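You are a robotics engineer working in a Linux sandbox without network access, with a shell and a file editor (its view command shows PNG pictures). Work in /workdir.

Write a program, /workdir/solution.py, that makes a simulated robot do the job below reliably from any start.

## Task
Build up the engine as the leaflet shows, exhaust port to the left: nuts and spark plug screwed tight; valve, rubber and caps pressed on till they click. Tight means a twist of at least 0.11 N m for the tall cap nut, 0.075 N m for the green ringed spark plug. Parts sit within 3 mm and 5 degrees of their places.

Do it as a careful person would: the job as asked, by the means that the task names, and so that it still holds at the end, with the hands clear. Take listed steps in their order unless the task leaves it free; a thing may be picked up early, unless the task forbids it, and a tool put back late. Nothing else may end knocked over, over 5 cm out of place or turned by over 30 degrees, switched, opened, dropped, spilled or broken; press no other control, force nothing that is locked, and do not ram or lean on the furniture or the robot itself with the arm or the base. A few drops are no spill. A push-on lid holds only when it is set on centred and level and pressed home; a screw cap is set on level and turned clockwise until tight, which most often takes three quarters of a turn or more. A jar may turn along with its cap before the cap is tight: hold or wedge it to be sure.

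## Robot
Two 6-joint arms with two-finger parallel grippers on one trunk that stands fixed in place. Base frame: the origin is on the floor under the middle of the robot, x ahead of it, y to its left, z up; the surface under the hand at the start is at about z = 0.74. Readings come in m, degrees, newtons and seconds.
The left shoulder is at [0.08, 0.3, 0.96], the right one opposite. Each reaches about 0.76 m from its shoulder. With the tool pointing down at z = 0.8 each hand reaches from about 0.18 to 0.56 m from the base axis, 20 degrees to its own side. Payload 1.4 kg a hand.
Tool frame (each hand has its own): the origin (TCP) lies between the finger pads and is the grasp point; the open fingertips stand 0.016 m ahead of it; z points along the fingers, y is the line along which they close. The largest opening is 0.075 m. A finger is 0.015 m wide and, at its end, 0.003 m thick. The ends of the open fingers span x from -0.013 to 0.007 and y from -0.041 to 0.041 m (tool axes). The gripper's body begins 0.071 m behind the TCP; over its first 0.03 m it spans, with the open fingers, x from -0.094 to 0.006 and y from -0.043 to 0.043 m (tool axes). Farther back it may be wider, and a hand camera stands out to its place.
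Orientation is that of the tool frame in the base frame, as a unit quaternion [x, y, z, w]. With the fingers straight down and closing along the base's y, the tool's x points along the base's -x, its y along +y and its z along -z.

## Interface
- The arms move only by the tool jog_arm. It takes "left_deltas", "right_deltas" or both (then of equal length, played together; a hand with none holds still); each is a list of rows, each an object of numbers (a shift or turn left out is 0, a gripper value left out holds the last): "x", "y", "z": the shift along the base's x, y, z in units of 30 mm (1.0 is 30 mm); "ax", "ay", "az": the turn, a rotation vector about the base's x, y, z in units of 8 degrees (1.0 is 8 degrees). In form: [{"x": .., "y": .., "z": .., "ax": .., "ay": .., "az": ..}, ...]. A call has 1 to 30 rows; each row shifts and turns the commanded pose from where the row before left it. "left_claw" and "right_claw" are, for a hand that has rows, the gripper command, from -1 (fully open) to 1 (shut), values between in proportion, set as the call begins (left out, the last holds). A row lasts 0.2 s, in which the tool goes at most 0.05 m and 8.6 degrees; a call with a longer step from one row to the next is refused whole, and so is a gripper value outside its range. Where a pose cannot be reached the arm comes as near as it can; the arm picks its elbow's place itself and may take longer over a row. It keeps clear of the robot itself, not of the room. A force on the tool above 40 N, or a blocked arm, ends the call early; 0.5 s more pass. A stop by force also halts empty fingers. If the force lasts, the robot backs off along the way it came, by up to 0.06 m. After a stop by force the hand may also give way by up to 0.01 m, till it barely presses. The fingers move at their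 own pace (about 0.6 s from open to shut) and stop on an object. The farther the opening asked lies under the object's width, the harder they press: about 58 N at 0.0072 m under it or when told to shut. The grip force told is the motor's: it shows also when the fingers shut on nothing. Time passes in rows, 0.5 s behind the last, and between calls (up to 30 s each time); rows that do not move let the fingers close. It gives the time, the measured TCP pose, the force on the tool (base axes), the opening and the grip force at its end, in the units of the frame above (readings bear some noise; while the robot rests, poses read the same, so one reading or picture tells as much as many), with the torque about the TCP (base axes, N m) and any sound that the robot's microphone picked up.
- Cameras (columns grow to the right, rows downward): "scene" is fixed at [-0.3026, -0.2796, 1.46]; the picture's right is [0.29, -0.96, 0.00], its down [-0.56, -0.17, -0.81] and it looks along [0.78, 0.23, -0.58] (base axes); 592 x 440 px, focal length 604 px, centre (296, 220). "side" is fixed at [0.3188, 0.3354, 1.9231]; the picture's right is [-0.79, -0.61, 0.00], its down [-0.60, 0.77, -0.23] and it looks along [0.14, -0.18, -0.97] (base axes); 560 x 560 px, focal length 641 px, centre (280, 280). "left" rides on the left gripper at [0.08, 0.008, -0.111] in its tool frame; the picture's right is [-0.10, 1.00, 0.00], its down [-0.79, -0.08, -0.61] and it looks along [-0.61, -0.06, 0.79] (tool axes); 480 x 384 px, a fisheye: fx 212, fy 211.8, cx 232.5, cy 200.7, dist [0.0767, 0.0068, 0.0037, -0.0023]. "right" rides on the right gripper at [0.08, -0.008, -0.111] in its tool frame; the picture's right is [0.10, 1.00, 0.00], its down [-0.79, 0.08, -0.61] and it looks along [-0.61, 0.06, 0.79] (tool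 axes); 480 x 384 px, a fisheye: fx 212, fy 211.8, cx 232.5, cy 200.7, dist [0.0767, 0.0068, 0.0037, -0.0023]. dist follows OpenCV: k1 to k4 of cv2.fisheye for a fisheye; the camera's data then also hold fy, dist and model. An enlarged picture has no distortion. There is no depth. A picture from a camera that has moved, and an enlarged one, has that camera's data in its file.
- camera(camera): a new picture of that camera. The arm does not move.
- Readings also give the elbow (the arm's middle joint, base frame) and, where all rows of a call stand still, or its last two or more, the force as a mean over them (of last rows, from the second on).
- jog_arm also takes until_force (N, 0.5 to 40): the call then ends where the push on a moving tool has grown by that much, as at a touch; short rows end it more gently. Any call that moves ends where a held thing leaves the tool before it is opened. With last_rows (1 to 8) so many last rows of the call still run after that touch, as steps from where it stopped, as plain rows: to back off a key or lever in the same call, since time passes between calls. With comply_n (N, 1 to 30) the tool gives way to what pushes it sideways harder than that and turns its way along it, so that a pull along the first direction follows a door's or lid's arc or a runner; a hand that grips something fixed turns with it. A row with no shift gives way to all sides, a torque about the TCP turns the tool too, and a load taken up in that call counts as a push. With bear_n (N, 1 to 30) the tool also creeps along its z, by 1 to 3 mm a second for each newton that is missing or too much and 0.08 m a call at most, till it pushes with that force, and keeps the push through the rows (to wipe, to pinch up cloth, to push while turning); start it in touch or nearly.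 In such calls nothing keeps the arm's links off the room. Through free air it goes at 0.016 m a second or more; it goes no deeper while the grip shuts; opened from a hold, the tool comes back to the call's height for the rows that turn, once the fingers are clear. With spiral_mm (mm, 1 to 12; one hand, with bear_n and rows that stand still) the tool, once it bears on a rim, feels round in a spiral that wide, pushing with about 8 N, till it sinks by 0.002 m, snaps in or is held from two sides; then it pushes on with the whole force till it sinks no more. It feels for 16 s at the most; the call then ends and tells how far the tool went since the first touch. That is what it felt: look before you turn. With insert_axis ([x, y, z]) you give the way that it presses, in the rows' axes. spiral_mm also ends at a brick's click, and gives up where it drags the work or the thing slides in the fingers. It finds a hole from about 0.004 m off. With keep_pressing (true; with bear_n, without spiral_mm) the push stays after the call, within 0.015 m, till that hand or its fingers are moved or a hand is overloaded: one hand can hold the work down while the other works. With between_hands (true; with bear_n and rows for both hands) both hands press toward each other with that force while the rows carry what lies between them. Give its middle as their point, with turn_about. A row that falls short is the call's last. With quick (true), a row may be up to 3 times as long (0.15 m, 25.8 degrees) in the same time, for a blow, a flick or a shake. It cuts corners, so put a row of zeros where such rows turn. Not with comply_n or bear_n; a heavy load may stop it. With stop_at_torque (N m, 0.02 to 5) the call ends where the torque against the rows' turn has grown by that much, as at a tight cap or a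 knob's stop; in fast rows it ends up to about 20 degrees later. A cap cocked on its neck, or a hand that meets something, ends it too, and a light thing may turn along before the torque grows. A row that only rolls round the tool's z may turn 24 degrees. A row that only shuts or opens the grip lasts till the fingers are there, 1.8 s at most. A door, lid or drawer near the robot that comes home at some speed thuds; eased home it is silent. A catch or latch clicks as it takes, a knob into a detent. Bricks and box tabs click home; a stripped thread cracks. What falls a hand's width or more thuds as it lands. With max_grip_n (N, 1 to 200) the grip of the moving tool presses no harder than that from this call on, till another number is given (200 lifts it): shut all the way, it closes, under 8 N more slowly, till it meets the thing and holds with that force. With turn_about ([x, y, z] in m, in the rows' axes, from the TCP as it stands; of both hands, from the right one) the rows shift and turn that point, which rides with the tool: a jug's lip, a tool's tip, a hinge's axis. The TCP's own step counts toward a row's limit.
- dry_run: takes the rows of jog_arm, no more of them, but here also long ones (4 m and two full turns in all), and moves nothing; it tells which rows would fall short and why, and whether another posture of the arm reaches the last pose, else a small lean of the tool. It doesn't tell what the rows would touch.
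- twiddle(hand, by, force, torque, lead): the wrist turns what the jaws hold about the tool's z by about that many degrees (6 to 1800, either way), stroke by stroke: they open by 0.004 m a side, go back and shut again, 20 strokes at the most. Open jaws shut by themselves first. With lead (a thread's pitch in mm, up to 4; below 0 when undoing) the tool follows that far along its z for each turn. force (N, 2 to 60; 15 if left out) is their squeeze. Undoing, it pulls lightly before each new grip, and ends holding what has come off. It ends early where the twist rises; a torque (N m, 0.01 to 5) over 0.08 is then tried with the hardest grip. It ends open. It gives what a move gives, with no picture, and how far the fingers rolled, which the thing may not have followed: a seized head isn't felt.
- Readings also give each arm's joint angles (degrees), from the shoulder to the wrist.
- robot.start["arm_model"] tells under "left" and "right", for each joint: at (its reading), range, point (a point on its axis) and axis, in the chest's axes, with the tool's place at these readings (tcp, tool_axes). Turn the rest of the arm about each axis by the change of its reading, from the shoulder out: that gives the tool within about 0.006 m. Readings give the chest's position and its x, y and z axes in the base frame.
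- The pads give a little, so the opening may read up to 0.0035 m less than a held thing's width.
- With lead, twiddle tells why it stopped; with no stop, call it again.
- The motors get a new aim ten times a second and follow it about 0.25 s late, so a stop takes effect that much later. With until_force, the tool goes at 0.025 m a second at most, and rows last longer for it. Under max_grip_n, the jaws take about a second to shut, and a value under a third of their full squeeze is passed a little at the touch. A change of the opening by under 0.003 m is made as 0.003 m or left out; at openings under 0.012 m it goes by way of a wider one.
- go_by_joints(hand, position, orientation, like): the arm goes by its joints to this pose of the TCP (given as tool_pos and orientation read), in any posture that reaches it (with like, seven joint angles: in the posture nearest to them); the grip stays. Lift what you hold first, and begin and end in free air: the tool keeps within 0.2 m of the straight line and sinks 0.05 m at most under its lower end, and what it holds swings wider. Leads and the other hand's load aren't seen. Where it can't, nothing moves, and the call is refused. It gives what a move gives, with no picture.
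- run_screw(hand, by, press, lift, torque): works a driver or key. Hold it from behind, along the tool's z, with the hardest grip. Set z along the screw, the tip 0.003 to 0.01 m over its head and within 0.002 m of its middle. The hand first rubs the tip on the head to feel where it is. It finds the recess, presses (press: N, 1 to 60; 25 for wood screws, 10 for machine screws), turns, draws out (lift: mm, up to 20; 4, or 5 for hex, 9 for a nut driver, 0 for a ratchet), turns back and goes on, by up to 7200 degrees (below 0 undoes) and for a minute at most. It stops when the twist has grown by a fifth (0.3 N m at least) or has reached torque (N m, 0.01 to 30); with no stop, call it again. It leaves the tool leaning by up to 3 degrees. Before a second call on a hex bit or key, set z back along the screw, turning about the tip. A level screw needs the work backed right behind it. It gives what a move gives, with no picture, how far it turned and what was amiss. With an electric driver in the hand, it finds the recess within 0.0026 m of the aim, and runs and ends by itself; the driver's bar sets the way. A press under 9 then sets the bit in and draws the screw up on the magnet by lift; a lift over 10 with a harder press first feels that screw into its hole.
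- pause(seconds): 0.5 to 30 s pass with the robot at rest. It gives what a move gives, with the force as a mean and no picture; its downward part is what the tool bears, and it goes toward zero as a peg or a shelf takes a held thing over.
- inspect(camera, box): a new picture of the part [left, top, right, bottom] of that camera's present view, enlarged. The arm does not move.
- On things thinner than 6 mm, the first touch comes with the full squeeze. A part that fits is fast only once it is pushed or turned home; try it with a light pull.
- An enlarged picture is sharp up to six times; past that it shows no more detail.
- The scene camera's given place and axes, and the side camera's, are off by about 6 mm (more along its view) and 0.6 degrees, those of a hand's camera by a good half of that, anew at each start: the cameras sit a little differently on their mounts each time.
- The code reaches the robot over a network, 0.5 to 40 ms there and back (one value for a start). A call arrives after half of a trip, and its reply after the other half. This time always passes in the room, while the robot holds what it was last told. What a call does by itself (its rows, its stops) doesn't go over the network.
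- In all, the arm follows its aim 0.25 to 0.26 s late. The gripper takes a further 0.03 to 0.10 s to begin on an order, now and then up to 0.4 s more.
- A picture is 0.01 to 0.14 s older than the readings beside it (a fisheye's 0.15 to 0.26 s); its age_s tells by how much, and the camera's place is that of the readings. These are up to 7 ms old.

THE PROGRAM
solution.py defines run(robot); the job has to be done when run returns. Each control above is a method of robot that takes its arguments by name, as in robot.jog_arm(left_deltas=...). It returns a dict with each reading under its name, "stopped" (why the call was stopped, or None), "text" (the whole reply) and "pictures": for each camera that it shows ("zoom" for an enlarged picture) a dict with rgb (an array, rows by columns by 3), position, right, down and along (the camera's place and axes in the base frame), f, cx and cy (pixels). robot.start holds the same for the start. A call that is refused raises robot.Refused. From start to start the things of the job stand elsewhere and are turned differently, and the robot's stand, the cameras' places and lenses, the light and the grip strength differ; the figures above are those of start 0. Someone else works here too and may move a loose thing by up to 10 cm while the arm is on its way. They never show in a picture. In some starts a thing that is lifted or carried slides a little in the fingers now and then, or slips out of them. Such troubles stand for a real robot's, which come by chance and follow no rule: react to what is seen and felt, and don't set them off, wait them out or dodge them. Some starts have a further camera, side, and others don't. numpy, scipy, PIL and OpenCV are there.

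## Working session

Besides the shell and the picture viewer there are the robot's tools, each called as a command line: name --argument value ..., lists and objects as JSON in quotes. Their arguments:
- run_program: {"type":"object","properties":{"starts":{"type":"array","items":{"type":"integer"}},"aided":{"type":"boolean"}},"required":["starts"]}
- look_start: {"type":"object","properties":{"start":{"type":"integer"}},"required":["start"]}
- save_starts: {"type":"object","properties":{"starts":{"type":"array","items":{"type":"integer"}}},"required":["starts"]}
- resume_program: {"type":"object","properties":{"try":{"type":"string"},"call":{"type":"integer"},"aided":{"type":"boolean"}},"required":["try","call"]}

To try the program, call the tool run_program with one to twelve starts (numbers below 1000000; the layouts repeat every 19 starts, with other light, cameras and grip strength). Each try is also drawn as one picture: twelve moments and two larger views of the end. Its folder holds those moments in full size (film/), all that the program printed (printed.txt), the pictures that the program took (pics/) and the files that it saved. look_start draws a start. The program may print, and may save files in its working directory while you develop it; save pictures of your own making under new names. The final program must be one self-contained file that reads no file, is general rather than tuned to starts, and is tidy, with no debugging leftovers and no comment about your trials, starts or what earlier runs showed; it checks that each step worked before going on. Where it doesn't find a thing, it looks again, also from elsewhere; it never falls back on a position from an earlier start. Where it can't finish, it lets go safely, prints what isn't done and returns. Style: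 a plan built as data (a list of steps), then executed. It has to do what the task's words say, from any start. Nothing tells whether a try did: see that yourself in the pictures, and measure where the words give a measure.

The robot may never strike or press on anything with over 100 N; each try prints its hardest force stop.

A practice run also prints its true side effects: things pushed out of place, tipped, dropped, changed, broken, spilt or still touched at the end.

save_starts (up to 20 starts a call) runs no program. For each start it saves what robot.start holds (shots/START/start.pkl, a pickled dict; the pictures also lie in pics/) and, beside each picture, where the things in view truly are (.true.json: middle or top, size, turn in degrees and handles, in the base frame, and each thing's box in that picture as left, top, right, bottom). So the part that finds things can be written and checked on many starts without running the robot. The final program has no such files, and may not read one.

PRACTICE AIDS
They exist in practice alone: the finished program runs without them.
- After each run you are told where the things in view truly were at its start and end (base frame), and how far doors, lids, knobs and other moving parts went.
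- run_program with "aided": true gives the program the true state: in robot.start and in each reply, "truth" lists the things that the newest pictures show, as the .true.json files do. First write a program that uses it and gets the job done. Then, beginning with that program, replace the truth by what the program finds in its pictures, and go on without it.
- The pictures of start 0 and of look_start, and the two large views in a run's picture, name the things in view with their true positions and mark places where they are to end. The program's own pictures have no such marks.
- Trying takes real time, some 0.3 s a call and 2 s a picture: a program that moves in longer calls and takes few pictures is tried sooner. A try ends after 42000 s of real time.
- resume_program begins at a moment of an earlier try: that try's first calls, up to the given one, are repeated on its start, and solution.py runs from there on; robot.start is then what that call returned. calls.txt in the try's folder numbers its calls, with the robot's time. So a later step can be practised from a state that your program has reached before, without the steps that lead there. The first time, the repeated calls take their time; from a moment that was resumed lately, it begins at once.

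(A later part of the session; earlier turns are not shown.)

View /tmp/a.png

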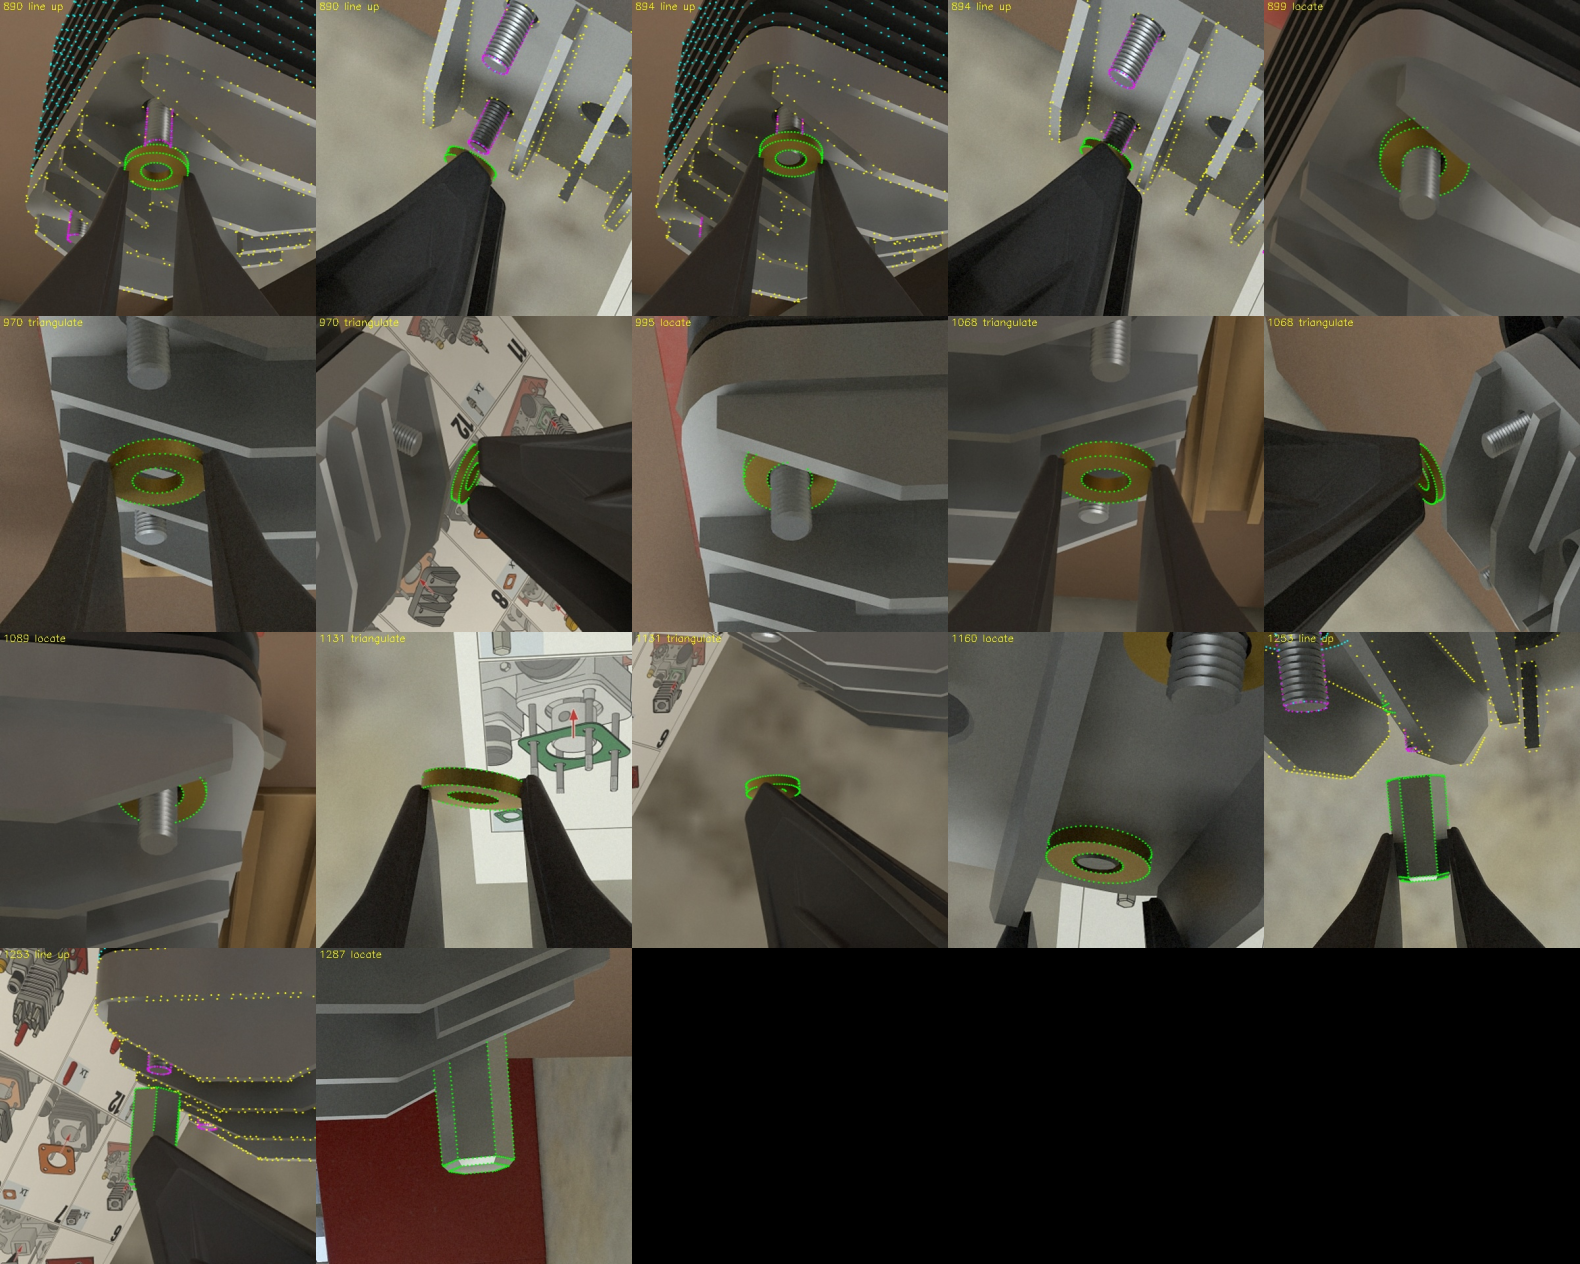

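```bash
cd /workdir; cat src/i_plan.py src/j_job.py
```

```text
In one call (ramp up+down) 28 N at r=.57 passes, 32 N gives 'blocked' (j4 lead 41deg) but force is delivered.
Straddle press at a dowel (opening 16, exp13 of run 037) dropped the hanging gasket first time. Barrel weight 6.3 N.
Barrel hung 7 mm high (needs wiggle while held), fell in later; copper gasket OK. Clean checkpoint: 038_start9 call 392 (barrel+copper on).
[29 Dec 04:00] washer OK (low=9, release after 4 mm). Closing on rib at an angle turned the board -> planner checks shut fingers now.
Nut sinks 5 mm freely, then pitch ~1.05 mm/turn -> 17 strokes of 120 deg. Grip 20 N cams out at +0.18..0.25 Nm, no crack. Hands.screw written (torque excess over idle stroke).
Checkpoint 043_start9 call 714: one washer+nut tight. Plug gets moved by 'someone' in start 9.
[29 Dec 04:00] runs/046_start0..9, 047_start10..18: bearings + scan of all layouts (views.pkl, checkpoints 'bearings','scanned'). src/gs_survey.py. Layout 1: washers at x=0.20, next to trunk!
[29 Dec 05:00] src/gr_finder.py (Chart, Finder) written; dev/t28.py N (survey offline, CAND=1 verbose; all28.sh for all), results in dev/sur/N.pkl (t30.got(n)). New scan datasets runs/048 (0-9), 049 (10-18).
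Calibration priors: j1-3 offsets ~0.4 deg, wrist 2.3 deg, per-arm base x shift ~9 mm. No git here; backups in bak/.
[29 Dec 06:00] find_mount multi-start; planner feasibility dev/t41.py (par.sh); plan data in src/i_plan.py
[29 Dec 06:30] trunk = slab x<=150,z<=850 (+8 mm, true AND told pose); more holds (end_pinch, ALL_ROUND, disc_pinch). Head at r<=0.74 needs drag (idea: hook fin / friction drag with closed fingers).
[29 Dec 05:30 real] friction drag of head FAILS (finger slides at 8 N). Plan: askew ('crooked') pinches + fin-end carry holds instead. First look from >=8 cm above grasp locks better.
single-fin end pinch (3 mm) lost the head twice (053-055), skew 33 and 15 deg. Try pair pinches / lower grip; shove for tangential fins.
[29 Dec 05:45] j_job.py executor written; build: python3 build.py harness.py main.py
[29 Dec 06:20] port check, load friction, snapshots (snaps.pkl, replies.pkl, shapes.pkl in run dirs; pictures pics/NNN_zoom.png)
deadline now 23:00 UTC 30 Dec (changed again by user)


# ---------------------------------------------------------------- the plan

# Each step puts a part on its seat, a point in the frame of the part that bears it. At each of its gates (heights
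# over the seat) the part enters something: it is lined up to within its play, and lowered by a depth, or at least
# by enough; where it sticks, it is stirred under a push. The fingers take it so low over the seat, and then
# finish the work. Lengths are in mm, the push is in N.
Step = collections.namedtuple("Step", "kind bearer seat gates play depth enough push low finish")

PLAN = [
    Step(OIL_CAP, None, (140, -12, 77.8), [10.2], 0.6, 6, 1.3, 6, 0, "press"),
    Step(VALVE, None, (86, 0, 62), [26], 0.8, 12, 6, 4, 0, "press"),
    Step(RUBBER, VALVE, (0, 0, 34), [10], 0.7, 7, 3.5, 9, 0, "press"),
    *[Step(DOWEL, None, (x, y, 87), [STUD_TOP - 87], 0.65, 7, 3, 3, 6, "drop") for x, y in STUDS[:2]],
    Step(BASE_GASKET, None, (0, 0, DECK), [STUD_TOP - DECK], 0.9, 7, 3, 2, 48, "aim"),
    Step(BARREL, None, (0, 0, 83.5), [STUD_TOP - 93.5, 48.7, 10], 1.0, 7, 3, 4, 0, "bed"),
    Step(HEAD_GASKET, None, (0, 0, 157.5), [STUD_TOP - 157.5], 0.55, 7, 3, 2, 6, "drop"),
    Step(HEAD, None, (0, 0, 159), [STUD_TOP - 159], 0.7, 7, 3, 4, 0, "bed"),
    *[Step(WASHER, None, (x, y, 171), [STUD_TOP - 171], 0.5, 4.5, 1.3, 3, 9.5, "drop") for x, y in STUDS],
    *[Step(NUT, None, (x, y, 173.5), [STUD_TOP - 173.5], 0.6, 6, 2, 3, 2, "screw") for x, y in STUDS],
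    Step(PLUG, HEAD, (0, 0, 0), [12], 0.8, 6, 2, 3, 3, "screw"),
    Step(PLUG_CAP, PLUG, (0, 0, 40), [29], 0.7, 7, 3.5, 7, 0, "press"),
]


# ---------------------------------------------------------------- carrying the plan out

class Job(Fitter):
    """Does the steps of a plan, checks each, and tries again where one goes wrong."""

    def __init__(self, robot):
        super().__init__(robot)
        self.done, self.attempts, self.tried = 0, 0, []
        self.part, self.worker, self.placed, self.clicks, self.raked = None, None, False, 0, []

    def seat(self, step, spin=np.eye(4), height=0.0):
        """The pose of a step's part, so many mm over its seat."""
        bearer = self.engine if step.bearer is None else self.things(step.bearer)[0]
        return pose(apply(bearer.world(), np.array(step.seat) * MM) + height * MM * Z, self.engine.T[:3, :3]) @ spin

    def goal(self, step, part, arm):
        """The station at which an arm fits a part."""
        point = self.seat(step)[:3, 3]

        def extra(arm, poses):
            cost = steepness(poses) * (step.finish == "press")
            cost += sum(2 * likeness(poses, T) for T in self.tried)
            if step.kind in (DOWEL, NUT):
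                cost += 1.5 * (unit(point - (poses @ arm.mount)[:, :3, 3])[:, 2] < -0.94)
            if step.kind is BARREL:
                cost[poses[:, 2, 2] > -math.cos(43 * DEG)] = np.inf
            if step.finish == "screw":
                lean = np.arccos(-poses[:, 2, 2])
                cost += np.minimum(((lean - 36 * DEG) / (25 * DEG)) ** 2 + (poses[:, 2, 0] > 0), 1.5)
                for turn_by in (0.7, 1.5):
                    cost += 0.4 * (arm.linkage.readings(about(point, rot(-Z * turn_by)) @ poses)[1] < 3 * DEG)
            return cost

        return Station(arm, part, self.seat(step, height=step.low), self.headroom(step), False, extra)

    def headroom(self, step):
        return (step.gates[0] - step.low) * MM + 0.02

    def moves(self, step, part):
        return plan_moves(self.arms, part, [self.goal(step, part, arm).screen() for arm in self.arms])

    # ---- getting a part into the hand

    def renew(self, part):
        """Have a close look at a loose part, and look for it if it has gone."""
        return self.look_at(part) or self.search(part.kind, part.centre())

    def choose(self, step):
        """The part to take next, which may be one that is in the way, and the move for it."""
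        if not self.loose(step.kind):
            self.search(step.kind, None if self.part is None else self.part.centre())
        parts, options = self.loose(step.kind), []
        for part in sorted(parts, key=lambda one: (one is not self.part, norm(one.centre() - self.engine.centre()))):
            options.append((self.moves(step, part)[1] if len(parts) > 1 else 0, part))
            if options[-1][0] < 2 * REGRASP_COST + 2:
                break
        part = min(options, key=lambda option: option[0])[1]
        self.part = self.renew(part)
        self.part.shunned = part.shunned
        better_seen = part.sure and not self.part.sure and plan_aside(self.arms, self.part)
        if better_seen:
            return self.part, better_seen
        moves, cost = self.moves(step, self.part)
        trace('plan', self.part.name, cost, describe(self, moves))
        arm = self.nearest_arm(self.part.centre())
        if step.kind.drags.any() and (not moves or cost > 4 and remoteness(self.arms, self.part.T)):
            if len(self.raked) < 3 and plan_rake(self.arms, self.part, self.raked):
                return self.part, None
            moves = [move for move in [plan_drag(arm, self.part)] if move] or moves
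            trace('drag plan', describe(self, moves))
        if moves:
            return self.part, moves[0]
        return self.clear_way(step, self.part)

    def clear_way(self, step, part):
        """A loose part that keeps the hands from this one, and a move to take it aside; else this one and None."""
        others = [body for body in self.room.bodies if isinstance(getattr(body, "kind", None), Kind)
                  and not body.fitted and body is not part and norm(body.centre() - part.centre()) < 0.2]
        for other in sorted(others, key=lambda body: norm(body.centre() - part.centre()) - body.shape.radius):
            self.room.bodies.remove(other)
            helps = self.moves(step, part)[0]
            self.room.bodies.append(other)
            if helps and plan_aside(self.arms, other):
                other = self.renew(other)
                move = plan_aside(self.arms, other)
                if move:
                    return other, move
        return part, None

    def draw_out(self, part):
        """Rake a part that no hand can take to where one can."""
        plan = plan_rake(self.arms, part, self.raked)
        if plan is None:
            raise Trouble(f"no hand can get at the {part.name}")
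        self.raked.append(plan)
        self.rake(part, *plan, 7.5 if part.kind is HEAD else min(1 + len(self.raked), 5))

    def make_room(self, plan):
        """Take those loose parts aside that will be out of reach once the tall parts of a plan are on."""
        tall = [Body("ghost", step.kind.shape, self.seat(step)) for step in plan if step.kind.weight]
        for part in self.loose(NUT) + self.loose(WASHER) + self.loose(PLUG) + self.loose(PLUG_CAP):
            bodies, now = self.room.bodies, awkwardness(self.arms, part, part.T)
            self.room.bodies = [body for body in bodies if body not in self.things(BARREL, HEAD)] + tall
            later = awkwardness(self.arms, part, part.T)
            self.room.bodies = bodies
            trace('room', part.name, now, later)
            if later > now + 3:
                part = self.renew(part)
                move = plan_aside(self.arms, part)
                if move:
                    self.take(move, part)
                    self.put_down(move.arm, move.goal)

    def fetch(self, step):
        """Take a step's part, putting it down on the way where need be. Gives the arm and the part's spin."""
        for arm in self.arms:
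            if arm.load is not None:
                arm.other.park()
                spin = self.goal(step, arm.load, arm).best() if self.examine_load(arm) else None
                if spin is not None:
                    return arm, spin
                self.put_down(arm)
        for _ in range(8):
            part, move = self.choose(step)
            if move is None:
                self.draw_out(part)
                continue
            try:
                seen = self.drag(move, part) if move.drag else self.take(move, part)
            except Trouble:
                holds = part.kind.holds
                part.shunned = part.shunned + np.exp(-np.sum((holds - holds[move.hold]) ** 2, (1, 2)) / 0.15)
                raise
            if move.drag:
                continue
            spin = self.goal(step, part, move.arm).best() if move.final and seen else None
            if spin is not None:
                return move.arm, spin
            self.put_down(move.arm, None if move.final else move.goal)
        raise Trouble(f"no hold on the {step.kind.name} serves")

    # ---- putting it on

    def put_on(self, step, arm, spin):
        """Take the load to its seat and let it go there."""
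        part, gate = arm.load, step.gates[0]
        for _ in range(3):
            hold = part.T
            high = self.seat(step, spin, gate + (45 if part.kind.weight else 22))
            arm.travel(arm.postures(high @ inv(hold))[0], rest=3)
            self.examine_load(arm)
            spin = spin @ inv(part.spun_to(hold)) @ part.T
            if norm(between(hold, part.spun_to(hold)) * SPAN) < 3 * MM:
                break
            spin = self.goal(step, part, arm).best()
            if spin is None:
                raise Trouble(f"the {part.name} has shifted in the fingers")
        way = [self.seat(step, spin, height) @ inv(part.T) for height in np.linspace(step.low, gate + 40, 4)]
        self.tried.append(way[0])
        self.watched = self.watch(arm, self.seat(step, spin, gate), arm.postures(np.array(way))[0])
        trace('watched', self.watched)
        for gate in step.gates:
            self.insert(arm, lambda: self.seat(step, spin, gate), step, gate != step.gates[0])
        finish = {"drop": self.drop, "aim": self.aim, "bed": self.bed, "press": self.press, "screw": self.start}
        try:
            finish[step.finish](step, arm, spin)
        except Trouble as trouble:
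            print(f"{part.name}: {trouble}")
        if step.finish == "press" and not self.clicked():
            if self.depth_in(arm, lambda: self.seat(step, spin, gate)) < step.enough * MM:
                raise Trouble(f"the {part.name} has not gone in")
        self.placed = True
        self.release(arm, max(self.headroom(step), HOVER))
        return arm

    def drop(self, step, arm, spin):
        if gap(self.seat(step), arm.load.world())[2] > (step.low + 3) * MM:
            self.bring_to(arm, self.seat(step, spin), step.low * MM)

    def aim(self, step, arm, spin):
        self.bring_to(arm, self.seat(step, spin), (step.low + 2) * MM)
        self.align(arm, lambda: self.seat(step, spin, step.low - 4), 0.55 * MM, 6)

    def bed(self, step, arm, spin):
        part = arm.load
        self.bring_to(arm, self.seat(step, spin), -2 * MM)
        for force in (3, 5, 7, 9):
            self.follow_load(arm, part.world()[:3, 3])
            trace('bed', G6(self.seat(step, spin), part.world()))
            if self.standing(step, part) < 1.5 * MM:
                break
            arm.shake(part.centre(), 2 * MM, 4 * DEG, force + part.kind.weight / 2)

    def press(self, step, arm, spin):
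        part = arm.load
        if gap(self.seat(step), part.world())[2] > 6 * MM:
            self.bring_to(arm, self.seat(step, spin), 2 * MM)
        arm.jaws(0, rows=3)
        for force in (12, 20, 28, 36):
            if self.clicked():
                break
            arm.press(part.world()[:3, 3], force)
            trace('press', force, self.room.clicks, G6(self.seat(step, spin), part.world()), said(arm.reply))

    def start(self, step, arm, _spin):
        """Set the load on its thread, and give it a first turn if there is room for that."""
        part, point = arm.load, self.seat(step)[:3, 3]
        arm.sink(part.world()[:3, 3], 3 * MM)
        arm.other.park()
        poses = np.array([about(point, rot(-Z * k * STRIDE)) @ arm.hand.T for k in range(1, 9)])
        path, room = arm.postures(poses)
        room = np.minimum(room, arm.postures(shifted(poses, HOVER * exit_way(poses)))[1])
        able = [left > 3 * DEG and arm.clearance(q[None], arm.opening + 0.008, [part]) > 2 * MM
                for q, left in zip(path, room)]
        count = (able + [False]).index(False)
        trace('start', count * 7.5, G6(self.seat(step, _spin), part.world()))
        if count:
            arm.follow(path[:count], rest=1, push=arm.leaning(-2 * Z, point))

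    # ---- seeing that it is home

    def clicked(self):
        """Whether something has clicked home in this step."""
        return self.room.clicks > self.clicks

    def standing(self, step, part):
        """How high the highest point of a part's base is over its seat."""
        base = level(polygon(0.7 * part.shape.high[0], 8), 0)
        return float(apply(part.world(), base)[:, 2].max() - self.seat(step)[2, 3])

    def secure(self, step, arm):
        """See that the part which has been let go is home, and help it there if it is not."""
        part = self.part
        spin = min(part.kind.spins, key=lambda spin: norm(gap(self.seat(step, spin), part.world())[3:]))
        for force in (25, 35, 45, 55, None):
            if not self.locate(arm, part, self.hangs(step, spin)):
                self.placed = False
                raise Trouble(f"the {part.name} is not at its seat")
            if step.finish == "screw":
                if self.screw(part, self.seat(step), THREADS[part.kind]):
                    return
                raise Trouble(f"the {part.name} is not tight")
            height = self.standing(step, part)
            trace('standing', height * 1000, self.clicked())
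            if height < 2.5 * MM and (self.clicked() or step.finish != "press" or force is None):
                return
            if step.kind.order == 4 and height > (step.gates[0] - 6) * MM:
                self.lift_off(step, part)
            if force is not None:
                arm = self.thumb(part, force) if step.finish == "press" else self.tamp(step, part, spin)
        raise Trouble(f"the {part.name} does not go home")

    def hangs(self, step, spin):
        """The seat, and the poses in which a part may hang over it."""
        if step.finish == "screw":
            return [self.seat(step, spin @ turn(Z, a * DEG), height) for height in (6, 3, 0, 9) for a in (0, 20, 40)]
        poses = [self.seat(step, spin, height) for height in (0, 4, 8, 11)]
        if step.kind.order == 4:
            tilts = [rot(self.engine.T[:3, :3] @ unit(X - Y) * way * 7 * DEG) for way in (1, -1)]
            poses += [about(poses[1][:3, 3], tilt) @ self.seat(step, spin, 5.5) for tilt in tilts]
            perch = self.seat(step, spin, step.gates[0])
            poses += [perch] + [perch @ T @ about(0.029 * X, rot(-Y * tilt * DEG)) @ pose(-tilt / 5 * MM * X) @ inv(T)
                                for T in QUARTER_TURNS for tilt in (12, 22)]
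        return poses

    def lift_off(self, step, part):
        """Take back a part that has come to lie on the tips of the studs."""
        moves = self.moves(step, part)[0]
        if moves:
            self.take(moves[0], part)
            self.placed = False
        raise Trouble(f"the {part.name} has caught on the studs")

    def thumb(self, part, force):
        """Press on the top of a part with the fingertips."""
        top = part.shape.high[2] * Z
        arm = self.touch(part, top, PRESS_OPENINGS.get(part.kind, 0.0))
        arm.press(apply(part.world(), top), force)
        trace('thumb', force, said(arm.reply))
        arm.lift(HOVER * Z, rest=3)
        return arm

    def tamp(self, step, part, spin):
        """Push a hanging part down and towards its place, with the fingers astride the stud where it is highest."""
        seat, top = self.seat(step, spin), min(part.shape.high[2], 0.012 if part.kind is HEAD else 1)
        spots = [apply(inv(seat), self.place(x, y)) * [1, 1, 0] + top * Z for x, y in STUDS]
        spots = [spot for spot in spots if norm(spot[:2]) < part.shape.radius]
        spot = max(spots, key=lambda spot: apply(part.world(), spot)[2])
        point, out = apply(part.world(), spot), unit((apply(seat, spot) - self.place(0, 0)) * [1, 1, 0])
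        opening = 0.008 if part.kind is DOWEL else STRADDLE
        arm = self.touch(part, spot, opening, lambda poses: 2 * (poses[:, :3, 1] @ out) ** 2)
        way = (apply(seat, spot) - point) * [1, 1, 0]
        way += MM * unit(way)
        path = arm.postures(np.array([shifted(arm.hand.T, way * share) for share in np.linspace(0.2, 1, 5)]))[0]
        arm.follow(path, push=arm.leaning(-1.5 * Z, point))
        arm.play([arm.q])
        arm.lift(HOVER * Z, rest=3)
        arm.retreat()
        return arm

    # ---- the whole

    def persist(self, name, action, attempts):
        """Call an action till it goes through. Tells whether it did."""
        for _ in range(attempts):
            try:
                action()
                return True
            except (Trouble, self.robot.Refused, ValueError, IndexError, cv2.error) as trouble:
                print(f"{name}: {trouble}")
                troubled(self, trouble)
        return False

    def look_round(self):
        """Find the things on the bench, with a second look from nearer if any is missing."""
        self.recover()
        self.survey(self.bench_cells())
        if any(len(self.things(sort)) < sort.count for group in BIG_THINGS + SMALL_THINGS for sort in group):
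            self.survey(self.bench_cells(), (0.26, 0.36))
        checkpoint(self, 'surveyed')

    def prepare(self):
        """Get ready for the plan. Tells whether that worked."""
        stages = self.raise_hands, self.get_bearings, self.look_round
        return all(self.persist("getting ready", stage, 3) for stage in stages)

    def attempt(self, step):
        """Go on with a step from wherever the last attempt has left it. Every other time, the part is taken afresh."""
        self.attempts += 1
        self.recover(None if self.attempts % 2 else self.part)
        if step.kind is BARREL and self.attempts in (1, 3):
            self.make_room(PLAN)
        if not self.placed:
            self.worker = self.put_on(step, *self.fetch(step))
            checkpoint(self, 'placed ' + step.kind.name)
        self.secure(step, self.worker)

    def do(self, step):
        """Do one step, and count its part to the engine from then on. Tells whether that worked."""
        self.part, self.placed, self.worker, self.clicks = None, False, self.arms[0], self.room.clicks
        self.attempts, self.tried, self.raked, self.strokes = 0, [], [], []
        if not self.persist(step.kind.name, functools.partial(self.attempt, step), ATTEMPTS):
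            return False
        T, seat = self.part.world(), self.seat(step)
        middle = (seat if step.finish == "screw" else T)[:2, 3]
        self.part.place(pose((*middle, seat[2, 3]), swing(T[:3, 2], Z) @ T[:3, :3]))
        self.part.hand_over(self.engine)
        self.part.fitted = True
        return True

    def work(self, plan):
        """Do the steps of a plan in their order, up to the first that fails."""
        while self.done < len(plan) and self.do(plan[self.done]):
            self.done += 1
            checkpoint(self, f'done {self.done} {plan[self.done - 1].kind.name}')

    def stand_clear(self):
        """Set down whatever the hands still hold, and take them out of the way."""
        self.recover()
        for arm in self.arms:
            arm.park()


def run(robot):
    job = Job(robot)
    if job.prepare():
        job.work(PLAN)
    job.persist("standing clear", job.stand_clear, 4)
    left = [step.kind.name for step in PLAN[job.done:]]
    print(f"Not done: {', '.join(left)}." if left else "The engine is built up.")
```

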